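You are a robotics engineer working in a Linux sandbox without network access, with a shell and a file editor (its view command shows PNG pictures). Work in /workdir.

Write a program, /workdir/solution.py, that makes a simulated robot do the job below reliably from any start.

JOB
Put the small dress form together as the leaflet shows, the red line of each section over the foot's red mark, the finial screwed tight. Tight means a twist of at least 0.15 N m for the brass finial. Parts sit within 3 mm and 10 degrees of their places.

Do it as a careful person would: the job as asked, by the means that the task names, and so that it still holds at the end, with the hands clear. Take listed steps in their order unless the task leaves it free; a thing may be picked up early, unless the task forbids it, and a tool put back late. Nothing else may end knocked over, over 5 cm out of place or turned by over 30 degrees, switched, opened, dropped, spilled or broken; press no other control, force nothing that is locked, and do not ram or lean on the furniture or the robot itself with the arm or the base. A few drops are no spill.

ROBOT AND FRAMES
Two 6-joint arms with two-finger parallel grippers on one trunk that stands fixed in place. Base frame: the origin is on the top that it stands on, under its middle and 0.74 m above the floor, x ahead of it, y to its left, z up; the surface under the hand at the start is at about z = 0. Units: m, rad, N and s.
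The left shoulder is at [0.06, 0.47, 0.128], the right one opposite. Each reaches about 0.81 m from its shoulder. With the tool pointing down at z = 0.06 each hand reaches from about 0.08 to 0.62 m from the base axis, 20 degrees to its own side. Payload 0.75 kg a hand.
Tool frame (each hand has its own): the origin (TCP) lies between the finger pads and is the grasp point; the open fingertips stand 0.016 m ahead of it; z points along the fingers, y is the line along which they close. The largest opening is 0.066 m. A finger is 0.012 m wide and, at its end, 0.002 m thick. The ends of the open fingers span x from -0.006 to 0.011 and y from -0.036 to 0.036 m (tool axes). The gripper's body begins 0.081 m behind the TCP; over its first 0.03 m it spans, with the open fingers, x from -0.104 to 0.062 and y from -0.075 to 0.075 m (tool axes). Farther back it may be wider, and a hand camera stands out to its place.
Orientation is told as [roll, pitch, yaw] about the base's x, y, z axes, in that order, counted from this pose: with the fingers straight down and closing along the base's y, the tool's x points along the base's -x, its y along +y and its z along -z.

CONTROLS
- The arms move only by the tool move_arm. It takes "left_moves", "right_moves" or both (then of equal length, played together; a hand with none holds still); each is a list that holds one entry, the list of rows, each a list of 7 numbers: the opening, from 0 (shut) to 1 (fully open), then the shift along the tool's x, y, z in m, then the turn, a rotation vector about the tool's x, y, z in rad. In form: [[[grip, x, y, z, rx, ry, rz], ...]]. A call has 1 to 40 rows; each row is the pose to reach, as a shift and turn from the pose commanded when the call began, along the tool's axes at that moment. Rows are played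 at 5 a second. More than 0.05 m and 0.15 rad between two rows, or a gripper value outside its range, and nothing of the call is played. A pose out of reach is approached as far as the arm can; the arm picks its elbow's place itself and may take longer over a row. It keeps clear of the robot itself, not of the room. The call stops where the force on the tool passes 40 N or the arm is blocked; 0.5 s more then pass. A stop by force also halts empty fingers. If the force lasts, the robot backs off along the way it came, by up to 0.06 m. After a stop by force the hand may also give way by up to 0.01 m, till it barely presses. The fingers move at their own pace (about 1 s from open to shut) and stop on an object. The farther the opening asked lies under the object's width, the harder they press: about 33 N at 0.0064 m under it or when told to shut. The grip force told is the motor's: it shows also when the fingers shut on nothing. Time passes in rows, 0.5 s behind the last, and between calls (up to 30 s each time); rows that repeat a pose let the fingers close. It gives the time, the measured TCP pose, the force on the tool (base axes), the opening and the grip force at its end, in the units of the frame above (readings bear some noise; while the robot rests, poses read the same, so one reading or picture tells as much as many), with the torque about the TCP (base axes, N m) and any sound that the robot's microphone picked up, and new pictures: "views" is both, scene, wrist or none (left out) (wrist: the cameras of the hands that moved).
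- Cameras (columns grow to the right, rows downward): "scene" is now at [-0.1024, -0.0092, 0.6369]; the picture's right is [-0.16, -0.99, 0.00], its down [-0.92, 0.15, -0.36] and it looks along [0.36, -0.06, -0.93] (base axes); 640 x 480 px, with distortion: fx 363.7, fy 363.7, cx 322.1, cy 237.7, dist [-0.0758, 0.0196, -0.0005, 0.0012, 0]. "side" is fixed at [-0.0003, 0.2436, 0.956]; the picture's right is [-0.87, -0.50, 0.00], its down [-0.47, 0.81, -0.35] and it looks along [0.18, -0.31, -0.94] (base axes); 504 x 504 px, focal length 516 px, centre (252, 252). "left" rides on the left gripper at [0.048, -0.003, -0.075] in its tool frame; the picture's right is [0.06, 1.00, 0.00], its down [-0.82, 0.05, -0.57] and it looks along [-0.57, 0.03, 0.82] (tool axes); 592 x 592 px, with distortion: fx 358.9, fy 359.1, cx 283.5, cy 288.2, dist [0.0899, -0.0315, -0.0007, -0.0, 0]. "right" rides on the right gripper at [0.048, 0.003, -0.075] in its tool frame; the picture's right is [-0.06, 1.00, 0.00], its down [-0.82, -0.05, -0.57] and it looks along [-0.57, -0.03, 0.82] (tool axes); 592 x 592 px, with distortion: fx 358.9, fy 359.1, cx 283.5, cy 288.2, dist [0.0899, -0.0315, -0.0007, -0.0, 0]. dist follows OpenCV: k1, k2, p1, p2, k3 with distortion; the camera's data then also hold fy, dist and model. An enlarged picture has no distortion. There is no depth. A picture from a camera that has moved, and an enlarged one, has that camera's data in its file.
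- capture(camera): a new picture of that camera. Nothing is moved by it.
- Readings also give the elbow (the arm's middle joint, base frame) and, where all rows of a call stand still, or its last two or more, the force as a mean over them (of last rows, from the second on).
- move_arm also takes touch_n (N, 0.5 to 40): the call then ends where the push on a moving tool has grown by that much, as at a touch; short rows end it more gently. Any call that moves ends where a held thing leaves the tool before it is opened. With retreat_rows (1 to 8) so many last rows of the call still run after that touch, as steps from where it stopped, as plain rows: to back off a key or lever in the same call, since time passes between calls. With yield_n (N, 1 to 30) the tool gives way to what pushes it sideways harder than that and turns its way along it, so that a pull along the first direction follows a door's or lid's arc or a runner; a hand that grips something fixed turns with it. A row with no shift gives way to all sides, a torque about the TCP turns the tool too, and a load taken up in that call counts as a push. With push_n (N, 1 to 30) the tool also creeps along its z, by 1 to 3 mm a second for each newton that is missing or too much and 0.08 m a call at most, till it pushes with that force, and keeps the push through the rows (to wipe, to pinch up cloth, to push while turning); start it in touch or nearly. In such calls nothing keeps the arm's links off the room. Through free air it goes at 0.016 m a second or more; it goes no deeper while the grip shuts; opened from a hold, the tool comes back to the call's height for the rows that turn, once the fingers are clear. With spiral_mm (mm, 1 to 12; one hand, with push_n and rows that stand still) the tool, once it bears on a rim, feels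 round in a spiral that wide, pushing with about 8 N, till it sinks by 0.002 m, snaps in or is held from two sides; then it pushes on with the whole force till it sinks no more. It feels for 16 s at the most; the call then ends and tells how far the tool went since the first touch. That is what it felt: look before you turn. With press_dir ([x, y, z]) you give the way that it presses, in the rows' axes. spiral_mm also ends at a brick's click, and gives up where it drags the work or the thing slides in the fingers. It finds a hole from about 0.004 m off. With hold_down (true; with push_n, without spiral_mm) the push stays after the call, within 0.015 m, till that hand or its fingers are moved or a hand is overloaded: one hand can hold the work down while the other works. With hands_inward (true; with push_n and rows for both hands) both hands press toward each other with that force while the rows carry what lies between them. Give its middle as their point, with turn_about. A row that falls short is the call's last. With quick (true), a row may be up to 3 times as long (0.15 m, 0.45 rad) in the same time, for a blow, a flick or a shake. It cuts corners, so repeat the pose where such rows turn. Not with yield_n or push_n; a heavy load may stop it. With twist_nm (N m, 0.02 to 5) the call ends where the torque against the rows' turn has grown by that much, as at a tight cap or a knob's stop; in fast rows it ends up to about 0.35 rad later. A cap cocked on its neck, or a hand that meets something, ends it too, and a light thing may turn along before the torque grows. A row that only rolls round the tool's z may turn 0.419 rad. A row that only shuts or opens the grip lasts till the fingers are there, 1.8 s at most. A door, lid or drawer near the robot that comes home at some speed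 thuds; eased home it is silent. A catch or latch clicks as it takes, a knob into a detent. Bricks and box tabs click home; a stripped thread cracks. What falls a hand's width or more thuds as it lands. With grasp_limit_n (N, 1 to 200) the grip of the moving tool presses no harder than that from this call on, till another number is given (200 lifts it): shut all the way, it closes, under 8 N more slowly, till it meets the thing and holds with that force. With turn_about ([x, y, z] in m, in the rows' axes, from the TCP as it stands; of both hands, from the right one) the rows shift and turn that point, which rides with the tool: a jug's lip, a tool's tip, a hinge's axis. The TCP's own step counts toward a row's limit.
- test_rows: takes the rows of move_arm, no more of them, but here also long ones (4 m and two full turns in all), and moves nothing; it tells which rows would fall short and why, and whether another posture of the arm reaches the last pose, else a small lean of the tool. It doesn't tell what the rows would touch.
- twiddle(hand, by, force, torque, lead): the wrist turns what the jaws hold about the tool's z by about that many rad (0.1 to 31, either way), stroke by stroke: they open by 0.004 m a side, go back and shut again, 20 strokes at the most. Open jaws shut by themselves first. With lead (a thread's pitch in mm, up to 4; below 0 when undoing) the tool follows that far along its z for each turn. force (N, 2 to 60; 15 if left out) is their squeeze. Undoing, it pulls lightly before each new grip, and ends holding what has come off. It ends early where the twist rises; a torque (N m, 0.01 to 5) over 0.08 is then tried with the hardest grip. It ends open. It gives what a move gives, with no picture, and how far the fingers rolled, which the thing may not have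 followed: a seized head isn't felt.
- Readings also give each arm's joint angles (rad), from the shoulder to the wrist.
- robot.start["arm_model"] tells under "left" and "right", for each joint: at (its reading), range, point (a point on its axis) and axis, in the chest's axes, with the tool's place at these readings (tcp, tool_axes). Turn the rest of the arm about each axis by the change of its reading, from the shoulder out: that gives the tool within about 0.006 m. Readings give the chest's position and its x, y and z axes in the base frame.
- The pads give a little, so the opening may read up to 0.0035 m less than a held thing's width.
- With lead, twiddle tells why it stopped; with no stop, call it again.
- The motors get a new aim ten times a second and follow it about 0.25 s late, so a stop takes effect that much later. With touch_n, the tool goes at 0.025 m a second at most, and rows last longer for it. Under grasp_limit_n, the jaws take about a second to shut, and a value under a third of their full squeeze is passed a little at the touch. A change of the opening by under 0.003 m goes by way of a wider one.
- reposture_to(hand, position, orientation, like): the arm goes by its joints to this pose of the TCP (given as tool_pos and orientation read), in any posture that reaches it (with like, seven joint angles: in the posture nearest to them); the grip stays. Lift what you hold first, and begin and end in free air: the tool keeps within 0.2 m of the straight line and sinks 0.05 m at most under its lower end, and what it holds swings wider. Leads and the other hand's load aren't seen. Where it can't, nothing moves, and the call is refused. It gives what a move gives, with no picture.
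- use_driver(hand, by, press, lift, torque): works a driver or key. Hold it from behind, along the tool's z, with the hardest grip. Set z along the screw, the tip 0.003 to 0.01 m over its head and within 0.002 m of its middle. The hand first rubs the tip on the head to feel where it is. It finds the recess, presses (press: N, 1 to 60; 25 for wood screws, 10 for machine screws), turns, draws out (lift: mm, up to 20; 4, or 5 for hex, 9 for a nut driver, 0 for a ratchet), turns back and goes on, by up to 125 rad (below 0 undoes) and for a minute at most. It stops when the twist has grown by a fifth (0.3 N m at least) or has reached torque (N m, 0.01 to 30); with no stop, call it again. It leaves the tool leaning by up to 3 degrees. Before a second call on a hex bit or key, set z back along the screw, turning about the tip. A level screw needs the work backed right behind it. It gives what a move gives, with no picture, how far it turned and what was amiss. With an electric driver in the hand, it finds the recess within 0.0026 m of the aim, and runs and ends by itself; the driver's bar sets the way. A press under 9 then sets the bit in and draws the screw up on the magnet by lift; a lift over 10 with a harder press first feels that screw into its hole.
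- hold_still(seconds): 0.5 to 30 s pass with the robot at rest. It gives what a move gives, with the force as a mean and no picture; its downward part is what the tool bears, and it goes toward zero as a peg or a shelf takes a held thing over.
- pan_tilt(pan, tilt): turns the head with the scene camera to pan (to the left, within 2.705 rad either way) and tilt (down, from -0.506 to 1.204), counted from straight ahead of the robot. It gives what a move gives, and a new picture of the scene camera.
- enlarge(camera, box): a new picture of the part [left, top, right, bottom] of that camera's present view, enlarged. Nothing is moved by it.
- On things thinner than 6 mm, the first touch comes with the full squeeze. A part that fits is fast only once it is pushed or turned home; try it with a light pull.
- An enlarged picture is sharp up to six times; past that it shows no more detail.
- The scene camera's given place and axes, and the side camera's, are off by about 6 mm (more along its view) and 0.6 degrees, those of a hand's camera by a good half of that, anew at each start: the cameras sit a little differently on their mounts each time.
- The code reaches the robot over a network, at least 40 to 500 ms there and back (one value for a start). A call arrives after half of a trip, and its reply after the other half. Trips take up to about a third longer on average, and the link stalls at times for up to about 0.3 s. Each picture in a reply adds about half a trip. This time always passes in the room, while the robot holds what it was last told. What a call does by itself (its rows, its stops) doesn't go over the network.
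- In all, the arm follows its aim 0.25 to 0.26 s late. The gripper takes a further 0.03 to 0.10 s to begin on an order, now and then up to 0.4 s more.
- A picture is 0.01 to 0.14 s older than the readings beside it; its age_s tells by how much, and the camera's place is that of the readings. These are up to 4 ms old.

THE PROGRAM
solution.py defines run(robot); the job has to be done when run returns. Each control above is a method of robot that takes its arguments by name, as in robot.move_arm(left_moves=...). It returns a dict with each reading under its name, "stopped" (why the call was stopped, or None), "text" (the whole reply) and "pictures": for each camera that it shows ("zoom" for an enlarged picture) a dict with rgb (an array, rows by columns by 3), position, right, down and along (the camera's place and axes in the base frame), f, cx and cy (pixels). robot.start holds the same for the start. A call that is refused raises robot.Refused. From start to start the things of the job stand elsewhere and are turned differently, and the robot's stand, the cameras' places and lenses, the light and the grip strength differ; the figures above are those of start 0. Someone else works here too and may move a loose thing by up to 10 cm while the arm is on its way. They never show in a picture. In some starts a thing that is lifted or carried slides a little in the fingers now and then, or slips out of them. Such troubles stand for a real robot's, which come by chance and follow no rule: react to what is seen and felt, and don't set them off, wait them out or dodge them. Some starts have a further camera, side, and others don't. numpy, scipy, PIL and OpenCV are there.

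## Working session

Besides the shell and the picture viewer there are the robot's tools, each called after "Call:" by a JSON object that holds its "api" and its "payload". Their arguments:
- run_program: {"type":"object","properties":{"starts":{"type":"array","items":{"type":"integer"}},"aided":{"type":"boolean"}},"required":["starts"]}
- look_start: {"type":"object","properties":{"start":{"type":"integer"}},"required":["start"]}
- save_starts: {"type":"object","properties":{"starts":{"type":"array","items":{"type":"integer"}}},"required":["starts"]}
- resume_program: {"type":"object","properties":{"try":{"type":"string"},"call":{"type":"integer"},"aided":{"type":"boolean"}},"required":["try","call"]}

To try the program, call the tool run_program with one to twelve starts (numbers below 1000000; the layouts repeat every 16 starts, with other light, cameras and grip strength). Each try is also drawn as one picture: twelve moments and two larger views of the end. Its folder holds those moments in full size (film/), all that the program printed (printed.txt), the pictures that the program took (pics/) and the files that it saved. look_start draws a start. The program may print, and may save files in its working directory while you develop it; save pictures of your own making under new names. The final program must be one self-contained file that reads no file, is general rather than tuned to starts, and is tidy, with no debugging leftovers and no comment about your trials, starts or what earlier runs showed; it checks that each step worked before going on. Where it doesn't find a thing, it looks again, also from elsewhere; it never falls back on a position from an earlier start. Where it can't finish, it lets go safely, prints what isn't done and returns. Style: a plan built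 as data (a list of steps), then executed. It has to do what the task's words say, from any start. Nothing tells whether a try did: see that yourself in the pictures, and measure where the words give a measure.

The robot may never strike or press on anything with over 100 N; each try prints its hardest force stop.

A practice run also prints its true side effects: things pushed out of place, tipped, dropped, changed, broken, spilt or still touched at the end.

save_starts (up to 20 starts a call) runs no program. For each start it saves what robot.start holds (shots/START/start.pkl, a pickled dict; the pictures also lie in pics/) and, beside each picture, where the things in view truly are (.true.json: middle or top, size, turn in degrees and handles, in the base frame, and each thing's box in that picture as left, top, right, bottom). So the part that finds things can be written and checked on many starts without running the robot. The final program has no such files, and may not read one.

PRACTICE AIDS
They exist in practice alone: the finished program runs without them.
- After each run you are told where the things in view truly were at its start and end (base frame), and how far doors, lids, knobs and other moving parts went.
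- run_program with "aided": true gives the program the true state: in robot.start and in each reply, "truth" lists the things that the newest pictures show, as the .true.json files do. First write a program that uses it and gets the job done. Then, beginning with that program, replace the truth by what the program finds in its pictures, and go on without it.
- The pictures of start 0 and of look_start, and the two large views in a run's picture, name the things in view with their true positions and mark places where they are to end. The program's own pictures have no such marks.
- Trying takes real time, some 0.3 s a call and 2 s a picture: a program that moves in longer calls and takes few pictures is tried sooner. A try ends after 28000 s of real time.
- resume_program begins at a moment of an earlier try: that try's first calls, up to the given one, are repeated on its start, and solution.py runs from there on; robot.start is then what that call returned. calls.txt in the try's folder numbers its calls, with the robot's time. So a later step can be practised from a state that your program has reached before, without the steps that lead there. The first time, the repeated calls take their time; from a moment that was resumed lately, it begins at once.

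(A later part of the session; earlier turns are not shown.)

```bash
cd /workdir && cut -c1-150 runs/009_start11/notes.txt | head -330 | awk 'NR<75 || NR>150'
```

```text
  0 CLEAR_VIEW 0s
  2   move left 1 to (330 471 277) err (0.6 0.8 -0.9)(-0.0 -0.1 0.0) F (1 1 1)
  4   move right 1 to (331 -470 276) err (1.1 -0.3 -1.6)(0.0 0.2 -0.2) F (0 -1 -0)
  4 SURVEY 8s
 11    cand foot 0.86
 11   find foot True (180 -19 16) tilt 0
 11    cand pole 0.73
 11   find pole True (153 -337 25) tilt 90
 11    cand bust 0.90
 11   find bust True (155 153 36) tilt 0
 11    cand hip 0.89
 11   find hip True (314 -37 25) tilt 0
 11    cand waist 0.87
 11   find waist True (31 123 21) tilt 0
 11    cand plate 0.85
 12    cand plate 0.90
 12   find plate True (302 226 5) tilt 0
 12    cand column 0.74
 13    cand column 0.63
 13   find column True (22 -182 18) tilt 0
 13    cand finial 0.87
 14    cand finial 0.78
 14   find finial True (174 -138 15) tilt 0
 14    cand neck 0.89
 15    cand neck 0.97
 15   find neck True (327 -210 10) tilt 0
 15    cand section board 0.71
 15   find section board True (171 187 1) tilt 1
 15    cand pole board 0.83
 15   find pole board True (164 -280 3) tilt 0
 15    cand leaflet 0.97
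 15   find leaflet True (476 -183 134) tilt 0
 15 CALIBRATE left 60s
 16   move left 1 to (145 106 204) err (-0.5 -0.9 0.8)(-0.1 0.1 0.3) F (0 0 -1)
 17    see hand foot True 0.75 n231 d30.6 (-5.0 -6.0 0.2)(-0.8 0.5 2.8)
 17    see hand pole True 0.68 n110 d8.1 (8.4 0.4 -0.1)(-0.7 -0.1 2.1)
 17    see hand bust True 0.82 n204 d2.1 (-1.8 0.0 4.8)(0.7 0.1 0.6)
 17    see hand hip True 0.72 n46 d1.3 (0.7 1.3 -1.5)(0.1 0.3 0.9)
 17    see hand waist True 0.71 n129 d1.3 (0.5 0.3 -0.8)(-0.2 -0.3 -0.3)
 17    see hand plate None 0.21 n37 d1.3 (0.7 -2.5 -1.0)(-0.2 0.7 -1.1)
 17    see hand finial True 0.71 n34 d0.9 (0.6 0.4 -1.2)(0.2 -0.1 -0.8)
 17    see hand neck True 0.83 n41 d1.1 (-0.6 -0.8 1.1)(-0.1 -0.2 -0.3)
 17    see hand section board True 0.98 n132 d0.8 (-0.4 0.2 -0.4)(-0.1 0.1 -0.8)
 17    see hand pole board True 0.85 n138 d0.9 (-0.3 -0.1 0.1)(-0.0 0.0 -0.1)
 18   move left 1 to (291 126 110) err (0.4 -0.9 1.4)(0.0 -0.2 -0.1) F (-0 -0 1)
 19    see hand foot True 0.52 n73 d7.2 (-5.1 6.4 3.4)(0.5 -0.1 -0.2)
 19    see hand bust True 0.84 n144 d2.0 (-3.5 -3.8 -2.5)(0.0 0.2 0.0)
 19    see hand waist True 0.82 n75 d1.3 (0.2 -0.8 0.1)(-0.3 0.0 0.3)
 19    see hand plate True 0.74 n180 d1.2 (-1.3 -2.6 -1.6)(-0.1 0.3 0.3)
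 19    see hand section board True 0.52 n233 d0.8 (-0.3 0.1 -0.0)(0.0 -0.0 0.1)
 21   move left 1 to (161 -50 163) err (-0.9 -1.1 -1.9)(0.0 -0.0 -0.0) F (-0 -2 1)
 22    see hand foot True 0.79 n282 d3.7 (-3.1 -1.9 -0.1)(-0.0 0.1 -0.1)
 22    see hand hip True 0.79 n51 d1.0 (-0.0 -1.5 -1.4)(-0.0 0.1 -0.8)
 22    see hand plate None 0.06 n25 d1.3 (-0.7 0.0 -1.2)(-0.2 0.1 0.2)
 22    see hand finial True 0.90 n51 d0.8 (0.9 -0.3 -0.9)(0.2 0.0 0.6)
 22    see hand section board True 0.97 n108 d1.0 (-0.3 -0.1 -0.2)(0.0 0.0 0.0)
 22    see hand pole board True 0.85 n114 d1.1 (0.0 0.1 0.0)(-0.0 -0.0 -0.0)
 23   move left 2 to (-34 240 93) err (0.5 0.0 -0.3)(0.1 0.1 -0.2) F (-1 -1 -0)
 24    see hand foot True 0.73 n148 d3.1 (-1.5 1.2 -3.9)(0.3 0.5 -0.0)
 24    see hand pole True 0.50 n59 d3.1 (-0.4 2.1 1.4)(-0.2 -0.6 0.8)
 24    see hand hip True 0.53 n15 d1.4 (-0.0 -0.4 -0.4)(0.0 0.1 -0.2)
 24    see hand waist True 0.82 n152 d1.2 (-0.0 0.7 0.7)(-0.0 -0.0 -0.1)
 24    see hand finial False 0.36 n33 d0.9 (-0.3 -0.0 -0.7)(0.0 0.0 0.5)
 24    see hand neck True 0.63 n25 d1.1 (0.1 0.0 0.1)(-0.0 -0.0 0.2)
 24    see hand section board True 0.84 n175 d1.0 (-0.3 -0.2 -0.5)(-0.1 -0.1 0.1)
 24    see hand pole board True 0.85 n72 d0.9 (-0.2 -0.0 -0.1)(-0.0 -0.0 -0.2)
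 25   move left 1 to (315 314 126) err (-1.2 0.7 -1.2)(0.2 0.2 0.2) F (0 -0 0)
 26    see hand foot True 0.67 n175 d2.0 (1.9 -0.3 -0.1)(-0.0 -0.1 0.0)
 26    see hand bust True 0.80 n36 d0.9 (-0.1 0.0 0.5)(0.0 -0.1 -0.1)
 26    see hand hip True 0.79 n93 d0.9 (0.6 0.0 -2.4)(-0.1 0.5 0.0)
 26    see hand plate True 0.74 n93 d0.8 (-0.1 -1.4 0.6)(0.1 -0.2 0.0)
 26    see hand column False 0.14 n65 d1.0 (-1.0 1.0 -0.9)(-0.3 -0.4 -0.2)
 26    see hand finial True 0.51 n35 d0.7 (0.1 -0.1 -0.3)(0.0 -0.0 0.2)
 26    see hand neck True 0.63 n31 d0.9 (0.1 -0.0 0.3)(-0.0 -0.1 -0.1)
 50 SLIDE_ON right pole 193s
 50 BRING_OVER right pole 193s
 51   move right 2 to (183 -28 187) err (0.1 -1.5 -0.9)(-0.2 -0.2 0.1) F (-1 -1 -1)
 51 LINE_UP right pole 203s
 51 CHECK_HOLD right 203s
 52    see hand pole True 0.65 n49 d2.2 (-0.1 -0.0 0.0)(0.3 0.4 -0.0)
 53    see hand pole True 0.65 n49 d2.2 (-0.0 -0.0 0.0)(0.1 0.0 -0.0)
 53    see hand bust True 0.52 n32 d1.9 (-1.0 -0.8 -0.5)(-0.2 0.0 0.1)
 53    see hand waist True 0.71 n81 d0.8 (-0.1 -0.1 0.3)(-0.0 0.0 -0.0)
 53    see scene foot True 0.85 n345 d0.4 (-0.0 -0.1 0.1)(-0.0 -0.0 -0.0)
 53    see scene pole True 0.92 n209 d2.3 (0.1 -0.5 -0.4)(0.8 0.9 0.5)
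 54   move right 1 to (183 -26 175) err (-0.4 -0.3 -1.7)(-0.1 0.1 0.1) F (1 -0 -1)
 55   move right 1 to (184 -25 178) err (1.3 1.2 1.2)(0.2 -0.2 -0.0) F (-0 -0 -1)
 55 LINE_UP right pole 211s
 55 CHECK_HOLD right 211s
 56    see hand pole True 0.71 n48 d1.8 (0.1 -0.0 -0.0)(-0.1 -0.2 0.0)
 56    see hand pole True 0.71 n48 d1.8 (-0.0 0.0 -0.0)(-0.0 -0.1 0.0)
 56    see hand bust True 0.67 n57 d0.5 (-0.2 -0.1 0.2)(-0.0 -0.0 0.1)
 56    see hand waist True 0.82 n92 d0.6 (-0.0 -0.1 0.2)(-0.0 -0.0 -0.1)
 56    see hand section board None 0.00 n23 d0.6 (-0.0 -0.0 -0.0)(0.0 -0.0 0.0)
 57   move right 1 to (183 -25 174) err (0.4 0.6 1.8)(0.2 -0.2 -0.1) F (-1 -0 -2)
 58   move right 1 to (183 -26 169) err (0.2 -0.3 -3.2)(-0.5 0.2 0.0) F (-2 -1 -2)
 59   move right 1 to (183 -25 170) err (0.4 0.4 -1.9)(-0.1 0.1 0.2) F (0 1 -1)
 60   move right 1 to (183 -25 171) err (0.2 0.7 -1.6)(-0.1 0.4 -0.1) F (1 0 -2)
 61   move right 1 to (183 -26 171) err (-0.1 0.2 -1.2)(0.2 0.2 0.1) F (1 1 -1)
 62   move right 1 to (182 -26 150) err (-0.7 -0.4 1.5)(0.2 -0.1 0.3) F (-2 -1 -2)
 62 LINE_UP right pole 225s
 62 CHECK_HOLD right 225s
 63    see hand pole True 0.68 n48 d2.0 (-0.0 0.0 -0.0)(-0.0 -0.1 0.0)
 63    see hand pole True 0.68 n48 d2.0 (-0.0 0.0 -0.0)(-0.0 -0.0 0.0)
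 63    see hand bust True 0.78 n65 d0.5 (-0.3 -0.1 0.3)(0.0 0.0 0.1)
 63    see hand waist True 0.66 n119 d0.6 (0.1 0.1 0.1)(-0.0 -0.0 -0.0)
 63    see hand section board None 0.00 n29 d0.6 (-0.0 -0.0 -0.0)(-0.0 -0.0 -0.0)
 64   move right 1 to (183 -27 140) err (0.4 -1.3 1.8)(0.2 -0.2 0.3) F (2 2 -0)
 64 LET_GO right foot 231s
 65   grip right 29.2 -> 29.3
 66   move right 1 to (230 -51 161) err (1.8 -0.9 0.6)(0.2 0.1 -0.1) F (0 1 -0)
 67    see hand pole True 0.77 n211 d7.7 (-2.0 1.9 -0.4)(-1.3 -1.2 0.4)
 68   move right 1 to (331 -470 278) err (0.7 -0.2 0.5)(-0.1 0.1 -0.3) F (-0 -1 0)
 68 FIT_PART column 242s
 68 FETCH column 242s
 68 CHECK_TABLE 242s
 70    see scene foot True 0.74 n140 d2.1 (0.2 0.0 0.0)(0.0 0.1 -0.1)
 70    see scene pole True 0.67 n126 d2.1 (0.8 -0.6 -1.6)(0.5 0.7 0.3)
 70    see scene bust True 0.83 n102 d0.5 (0.0 0.0 -0.1)(-0.0 -0.0 0.0)
 70    see scene hip True 0.81 n67 d0.5 (-0.0 -0.0 -0.1)(0.0 0.0 0.0)
 70    see scene waist True 0.82 n93 d0.6 (-0.0 0.0 -0.1)(-0.0 -0.0 0.1)
 70    see scene plate True 0.80 n45 d0.6 (-0.0 0.1 0.1)(0.0 -0.0 0.2)
 70    see scene column True 0.46 n76 d0.6 (-0.4 0.4 0.0)(-0.1 -0.1 0.4)
 70    see scene finial True 0.65 n31 d0.4 (0.0 -0.1 -0.0)(0.0 0.0 0.2)
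 70    see scene neck True 0.67 n43 d0.6 (-0.1 0.0 -0.1)(0.0 0.0 0.0)
 70    see scene section board True 0.92 n163 d0.5 (0.2 0.0 -0.4)(-0.0 -0.0 0.0)
 70    see scene pole board True 0.96 n185 d0.5 (-0.1 0.0 0.2)(-0.0 0.0 0.0)
 70 CONFIRM_FRONT column 245s
 70  choose column right angle -15 (-0.3 1.0 22.9) (80 -160 0)
 70 PICK  column  251s
 70 APPROACH  column 251s
 71   grip right 50.0 -> 50.2
 73   move right 2 to (3 -175 76) err (0.8 -1.5 -0.0)(-0.1 0.0 0.0) F (-0 -2 0)
 74    see hand column True 0.45 n149 d0.8 (-0.5 0.9 -0.0)(-0.0 -0.0 0.2)
 74    see hand pole board True 0.83 n84 d0.7 (-0.0 -0.0 0.0)(-0.0 0.0 0.0)
 75   move right 1 to (2 -174 75) err (-0.8 0.1 -1.0)(-0.2 0.1 0.2) F (0 2 -0)
 76   move right 1 to (14 -182 24) err (-0.1 1.6 1.1)(0.1 0.1 -0.2) F (0 1 -0)
 77   move right 1 to (13 -183 23) err (-0.9 0.1 -0.1)(0.2 0.1 -0.2) F (-1 -0 -1)
 78   move right 1 to (14 -183 23) err (-0.1 0.0 0.1)(-0.1 -0.0 0.1) F (-0 0 -2)
 79   grip right 0.0 -> 30.6
 80   move right 1 to (13 -184 62) err (-0.1 0.2 -1.4)(0.0 -0.1 -0.1) F (0 -1 -1)
 80 CHECK_HOLD right 282s
 81    see hand column False 0.24 n222 d1.9 (-2.3 0.4 0.6)(-1.3 -3.5 2.0)
 81    see hand column True 0.69 n223 d8.3 (0.2 -1.0 4.2)(-16.3 -19.4 -3.3)
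 81 SET_DOWN right  284s
 82   move right 1 to (82 -160 60) err (0.7 -0.4 0.3)(-0.1 -0.0 0.0) F (-0 0 -0)
 82 CHECK_HOLD right 292s
 83    see hand column True 0.65 n222 d1.1 (-0.1 -0.0 0.1)(0.1 -0.0 -0.1)
 83    see hand foot True 0.71 n28 d0.7 (0.1 0.4 0.5)(0.0 -0.1 0.1)
 83    see hand hip True 0.81 n110 d0.6 (0.1 -0.1 -0.8)(-0.1 0.1 -0.1)
 83    see hand pole board True 0.98 n41 d0.6 (0.0 0.3 -0.0)(0.0 0.0 -0.1)
 84   move right 1 to (81 -159 24) err (-0.2 0.2 -0.1)(0.2 0.0 0.2) F (1 1 -1)
 85   move right 1 to (81 -159 19) err (-0.3 -0.3 0.0)(0.0 -0.0 -0.4) F (1 0 -1)
 85 LET_GO right 300s
 86   grip right 48.6 -> 48.6
 87   move right 1 to (72 -165 73) err (-0.8 -1.1 -0.4)(-0.1 0.1 0.2) F (-0 -1 -1)
 88    see hand column True 0.66 n226 d1.8 (-0.5 1.0 -1.9)(-0.8 -0.3 -0.1)
 89   move right 1 to (330 -470 279) err (-0.0 -0.2 1.1)(0.1 -0.3 -0.2) F (-0 -0 -2)
 89 CHECK_TABLE 313s
 91    see scene foot True 0.75 n138 d0.4 (-0.1 -0.1 0.0)(0.0 0.0 -0.0)
 91    see scene pole True 0.68 n127 d1.5 (-0.0 -0.0 0.1)(0.0 0.0 0.1)
 91    see scene bust True 0.83 n102 d0.4 (0.0 0.0 -0.0)(-0.0 -0.0 0.0)
 91    see scene hip True 0.80 n68 d0.4 (-0.0 -0.0 -0.0)(0.0 0.0 0.0)
 91    see scene waist True 0.80 n94 d0.5 (-0.0 0.0 -0.0)(-0.0 -0.0 0.1)
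 91    see scene plate True 0.81 n47 d0.5 (0.0 0.1 0.1)(0.0 0.0 0.2)
 91    see scene column True 0.81 n73 d0.6 (0.4 0.4 -0.1)(-0.0 -0.0 0.3)
 91    see scene finial True 0.66 n32 d0.4 (0.0 -0.0 -0.0)(-0.0 0.0 0.2)
 91    see scene neck True 0.72 n43 d0.5 (-0.0 0.0 -0.0)(0.0 0.0 0.0)
 91    see scene section board True 0.90 n165 d0.5 (0.1 0.0 -0.3)(-0.0 -0.0 0.0)
 91    see scene pole board True 0.85 n197 d0.5 (0.1 0.0 0.0)(-0.0 0.0 -0.0)
 91 CONFIRM_FRONT column 316s
 91  choose column right angle 56 (-0.9 -3.2 21.2) direct
 91 PICK  column  319s
 91 APPROACH  column 319s
 92   grip right 50.0 -> 49.7
 93   move right 2 to (30 -159 53) err (0.4 -0.7 1.0)(0.0 -0.1 -0.0) F (-0 0 -0)
 94    see hand column True 0.80 n205 d0.9 (0.4 0.2 -1.5)(-0.1 -0.1 0.0)
 94    see hand foot True 0.86 n102 d0.7 (-0.1 0.4 0.9)(-0.1 -0.1 0.2)
 94    see hand finial True 0.72 n25 d0.5 (0.0 -0.4 -0.2)(-0.0 0.0 0.4)
 94    see hand neck False 0.33 n21 d0.7 (0.1 0.2 -0.1)(-0.4 0.2 0.1)
 94    see hand section board True 0.67 n18 d0.8 (0.1 -0.0 -0.4)(-0.0 0.1 -0.0)
 94    see hand pole board True 0.60 n163 d0.6 (0.3 0.2 0.2)(-0.1 0.0 -0.0)
 95   move right 1 to (30 -158 51) err (0.3 0.7 -0.0)(-0.1 -0.2 -0.3) F (0 -2 0)
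 96   move right 1 to (74 -158 21) err (-1.4 1.3 0.3)(0.3 -0.0 -0.0) F (-1 2 -0)
 97   move right 1 to (75 -160 19) err (0.3 -0.7 -1.0)(-0.0 -0.1 -0.1) F (-1 -0 -1)
 98   move right 1 to (75 -159 20) err (-0.2 0.2 -0.5)(-0.2 0.0 -0.1) F (-1 0 -0)
 99   grip right 0.0 -> 30.3
100   move right 1 to (74 -160 58) err (-0.9 -1.0 -2.0)(-0.4 0.1 -0.1) F (-1 2 -1)
100 CHECK_HOLD right 342s
101    see hand column True 0.68 n143 d1.9 (0.5 0.2 -0.5)(-0.6 0.4 0.0)
101 SLIDE_ON right column 343s
101 BRING_OVER right column 343s
103 move_arm STOPPED stopped in row 12 (right hand): the held thing left the tool; the commanded pose is now the measured one
103 TROUBLE the right hand was stopped in row 12 (right hand): the held thing left the tool; the commanded pose is now the measured one
103 Traceback (most recent call last):
  File "solution.py", line 1833, in run
    try: _run(Recorder(robot))
         ~~~~^^^^^^^^^^^^^^^^^
  File "solution.py", line 1772, in run
    builder.fit_part(joint)
    ~~~~~~~~~~~~~~~~^^^^^^^
  File "solution.py", line 1804, in g
    r = f(*a, **k)
  File "solution.py", line 1753, in fit_part
    self.slide_on(hand, joint)
    ~~~~~~~~~~~~~^^^^^^^^^^^^^
  File "solution.py", line 1804, in g
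    r = f(*a, **k)
  File "solution.py", line 1725, in slide_on
    tool_at = self.bring_over(hand, joint)
  File "solution.py", line 1804, in g
    r = f(*a, **k)
  File "solution.py", line 1716, in bring_over
    self.travel(hand, tool_at(rise))
    ~~~~~~~~~~~^^^^^^^^^^^^^^^^^^^^^
  File "solution.py", line 1512, in travel
    hand.follow(Room(self.cell, hand).route(goal, hand.width, hand.held, margin))
    ~~~~~~~~~~~^^^^^^^^^^^^^^^^^^^^^^^^^^^^^^^^^^^^^^^^^^^^^^^^^^^^^^^^^^^^^^^^^^
  File "solution.py", line 1804, in g
    r = f(*a, **k)
  File "solution.py", line 1018, in follow
    self.play(np.array(aims + aims[-1:] * 2 + [self.aim_for(path[-1], 0 * ways)]), **options)
    ~~~~~~~~~^^^^^^^^^^^^^^^^^^^^^^^^^^^^^^^^^^^^^^^^^^^^^^^^^^^^^^^^^^^^^^^^^^^^^^^^^^^^^^^^
  File "solution.py", line 1007, in play
    raise Trouble(f"the {self.side} hand was {reply['stopped']}")
<run_path>.Trouble: the right hand was stopped in row 12 (right hand): the held thing left the tool; the commanded pose is now the measured one
```

View /workdir/runs/009_start11/film.png

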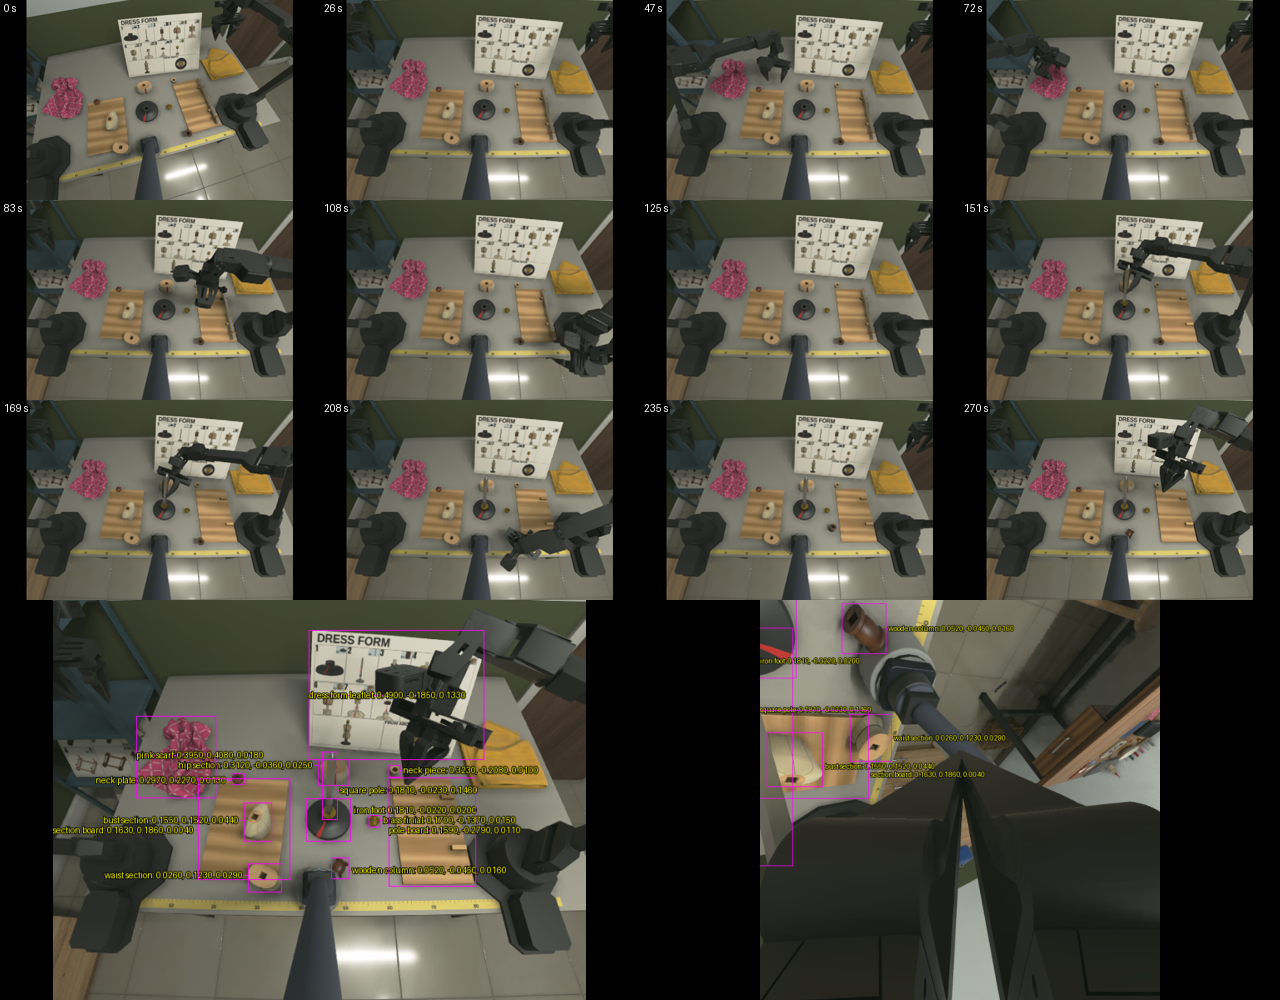

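```bash
cd /workdir && ls -la . src exp runs && cat build.sh && wc -l src/*
```

```text
.:
total 148
drwxr-xr-x 11 agent agent  4096 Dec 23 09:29 .
drwxr-xr-x 22 root  root   4096 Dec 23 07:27 ..
drwxr-xr-x  2 agent agent  4096 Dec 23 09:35 __pycache__
-rwxr-xr-x  1 agent agent   164 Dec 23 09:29 build.sh
drwxr-xr-x  2 agent agent  4096 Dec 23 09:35 exp
drwxr-xr-x  2 agent agent  4096 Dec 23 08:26 old
drwxr-xr-x  2 agent agent  4096 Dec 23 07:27 pics
drwxr-xr-x 16 agent agent  4096 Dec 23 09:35 runs
drwxr-xr-x 18 agent agent  4096 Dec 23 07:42 shots
-rw-r--r--  1 agent agent 91092 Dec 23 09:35 solution.py
drwxr-xr-x  2 agent agent  4096 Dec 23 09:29 src
drwxr-xr-x  3 agent agent  4096 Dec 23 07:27 start0
drwxr-xr-x  2 agent agent  4096 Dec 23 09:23 tmp
-rw-r--r--  1 agent agent   620 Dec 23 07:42 tools_m.py

exp:
total 108
drwxr-xr-x  2 agent agent 4096 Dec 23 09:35 .
drwxr-xr-x 11 agent agent 4096 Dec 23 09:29 ..
-rw-r--r--  1 agent agent 1561 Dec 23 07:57 an.py
-rw-r--r--  1 agent agent 4296 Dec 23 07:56 base.py
-rw-r--r--  1 agent agent  927 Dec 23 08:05 cal1.py
-rw-r--r--  1 agent agent 3902 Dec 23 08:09 cal2.py
-rw-r--r--  1 agent agent 1243 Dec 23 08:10 cal3.py
-rw-r--r--  1 agent agent 2346 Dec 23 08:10 cal4.py
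-rw-r--r--  1 agent agent 1929 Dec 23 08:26 dev.py
-rw-r--r--  1 agent agent 1012 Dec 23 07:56 e1.py
-rw-r--r--  1 agent agent 3328 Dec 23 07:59 e2.py
-rw-r--r--  1 agent agent 1580 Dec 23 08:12 e3.py
-rw-r--r--  1 agent agent 1875 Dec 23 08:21 e4.py
-rw-r--r--  1 agent agent  622 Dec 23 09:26 k2.py
-rw-r--r--  1 agent agent 1932 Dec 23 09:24 kin.py
-rw-r--r--  1 agent agent  513 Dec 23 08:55 l.py
-rw-r--r--  1 agent agent 1805 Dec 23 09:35 replay.py
-rw-r--r--  1 agent agent 2658 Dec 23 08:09 shapes0.py
-rw-r--r--  1 agent agent  984 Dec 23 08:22 t1.py
-rw-r--r--  1 agent agent  641 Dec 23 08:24 t2.py
-rw-r--r--  1 agent agent 1805 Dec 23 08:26 t3.py
-rw-r--r--  1 agent agent 1374 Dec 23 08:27 t4.py
-rw-r--r--  1 agent agent 1291 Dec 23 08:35 t5.py
-rw-r--r--  1 agent agent  853 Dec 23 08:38 t6.py
-rw-r--r--  1 agent agent 4559 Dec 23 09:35 wrap.py

runs:
total 64
drwxr-xr-x 16 agent agent 4096 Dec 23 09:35 .
drwxr-xr-x 11 agent agent 4096 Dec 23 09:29 ..
drwxr-xr-x  4 agent agent 4096 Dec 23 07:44 002_start1
drwxr-xr-x  3 agent agent 4096 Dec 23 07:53 003_start9
drwxr-xr-x  4 agent agent 4096 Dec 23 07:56 004_start1
drwxr-xr-x  4 agent agent 4096 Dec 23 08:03 005_start7
drwxr-xr-x  4 agent agent 4096 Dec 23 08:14 006_start13
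drwxr-xr-x  4 agent agent 4096 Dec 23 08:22 007_start13
drwxr-xr-x  4 agent agent 4096 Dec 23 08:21 007_start21
drwxr-xr-x  4 agent agent 4096 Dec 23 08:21 007_start41
drwxr-xr-x  4 agent agent 4096 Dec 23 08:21 007_start59
drwxr-xr-x  4 agent agent 4096 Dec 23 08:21 007_start78
drwxr-xr-x  4 agent agent 4096 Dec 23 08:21 007_start83
drwxr-xr-x  4 agent agent 4096 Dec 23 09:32 008_start1
drwxr-xr-x  4 agent agent 4096 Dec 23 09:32 008_start11
drwxr-xr-x  4 agent agent 4096 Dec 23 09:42 009_start11

src:
total 128
drwxr-xr-x  2 agent agent  4096 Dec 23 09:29 .
drwxr-xr-x 11 agent agent  4096 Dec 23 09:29 ..
-rw-r--r--  1 agent agent  2675 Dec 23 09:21 a_head.py
-rw-r--r--  1 agent agent  8599 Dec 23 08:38 b_shapes.py
-rw-r--r--  1 agent agent  4142 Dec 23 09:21 bb_belief.py
-rw-r--r--  1 agent agent  4382 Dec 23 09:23 c_things.py
-rw-r--r--  1 agent agent 11148 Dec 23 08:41 e_fit.py
-rw-r--r--  1 agent agent  5803 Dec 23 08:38 f_find.py
-rw-r--r--  1 agent agent  4839 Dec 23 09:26 g_arm.py
-rw-r--r--  1 agent agent  8153 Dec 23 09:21 h_hand.py
-rw-r--r--  1 agent agent  5493 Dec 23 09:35 i_room.py
-rw-r--r--  1 agent agent  9516 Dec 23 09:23 j_cell.py
-rw-r--r--  1 agent agent  8867 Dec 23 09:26 k_holds.py
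-rw-r--r--  1 agent agent  7408 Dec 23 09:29 m_work.py
-rw-r--r--  1 agent agent  5012 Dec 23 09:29 p_form.py
-rw-r--r--  1 agent agent   496 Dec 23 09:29 z_plan.py
#!/bin/sh
export LC_ALL=C
if [ "$1" = final ]; then cat src/*.py > solution.py; else cat src/*.py $1 exp/wrap.py > solution.py; fi
python -m py_compile solution.py
  112 src/a_head.py
  156 src/b_shapes.py
   94 src/bb_belief.py
   82 src/c_things.py
  209 src/e_fit.py
  107 src/f_find.py
  106 src/g_arm.py
  173 src/h_hand.py
  105 src/i_room.py
  174 src/j_cell.py
  176 src/k_holds.py
  152 src/m_work.py
  109 src/p_form.py
   17 src/z_plan.py
 1772 total
```

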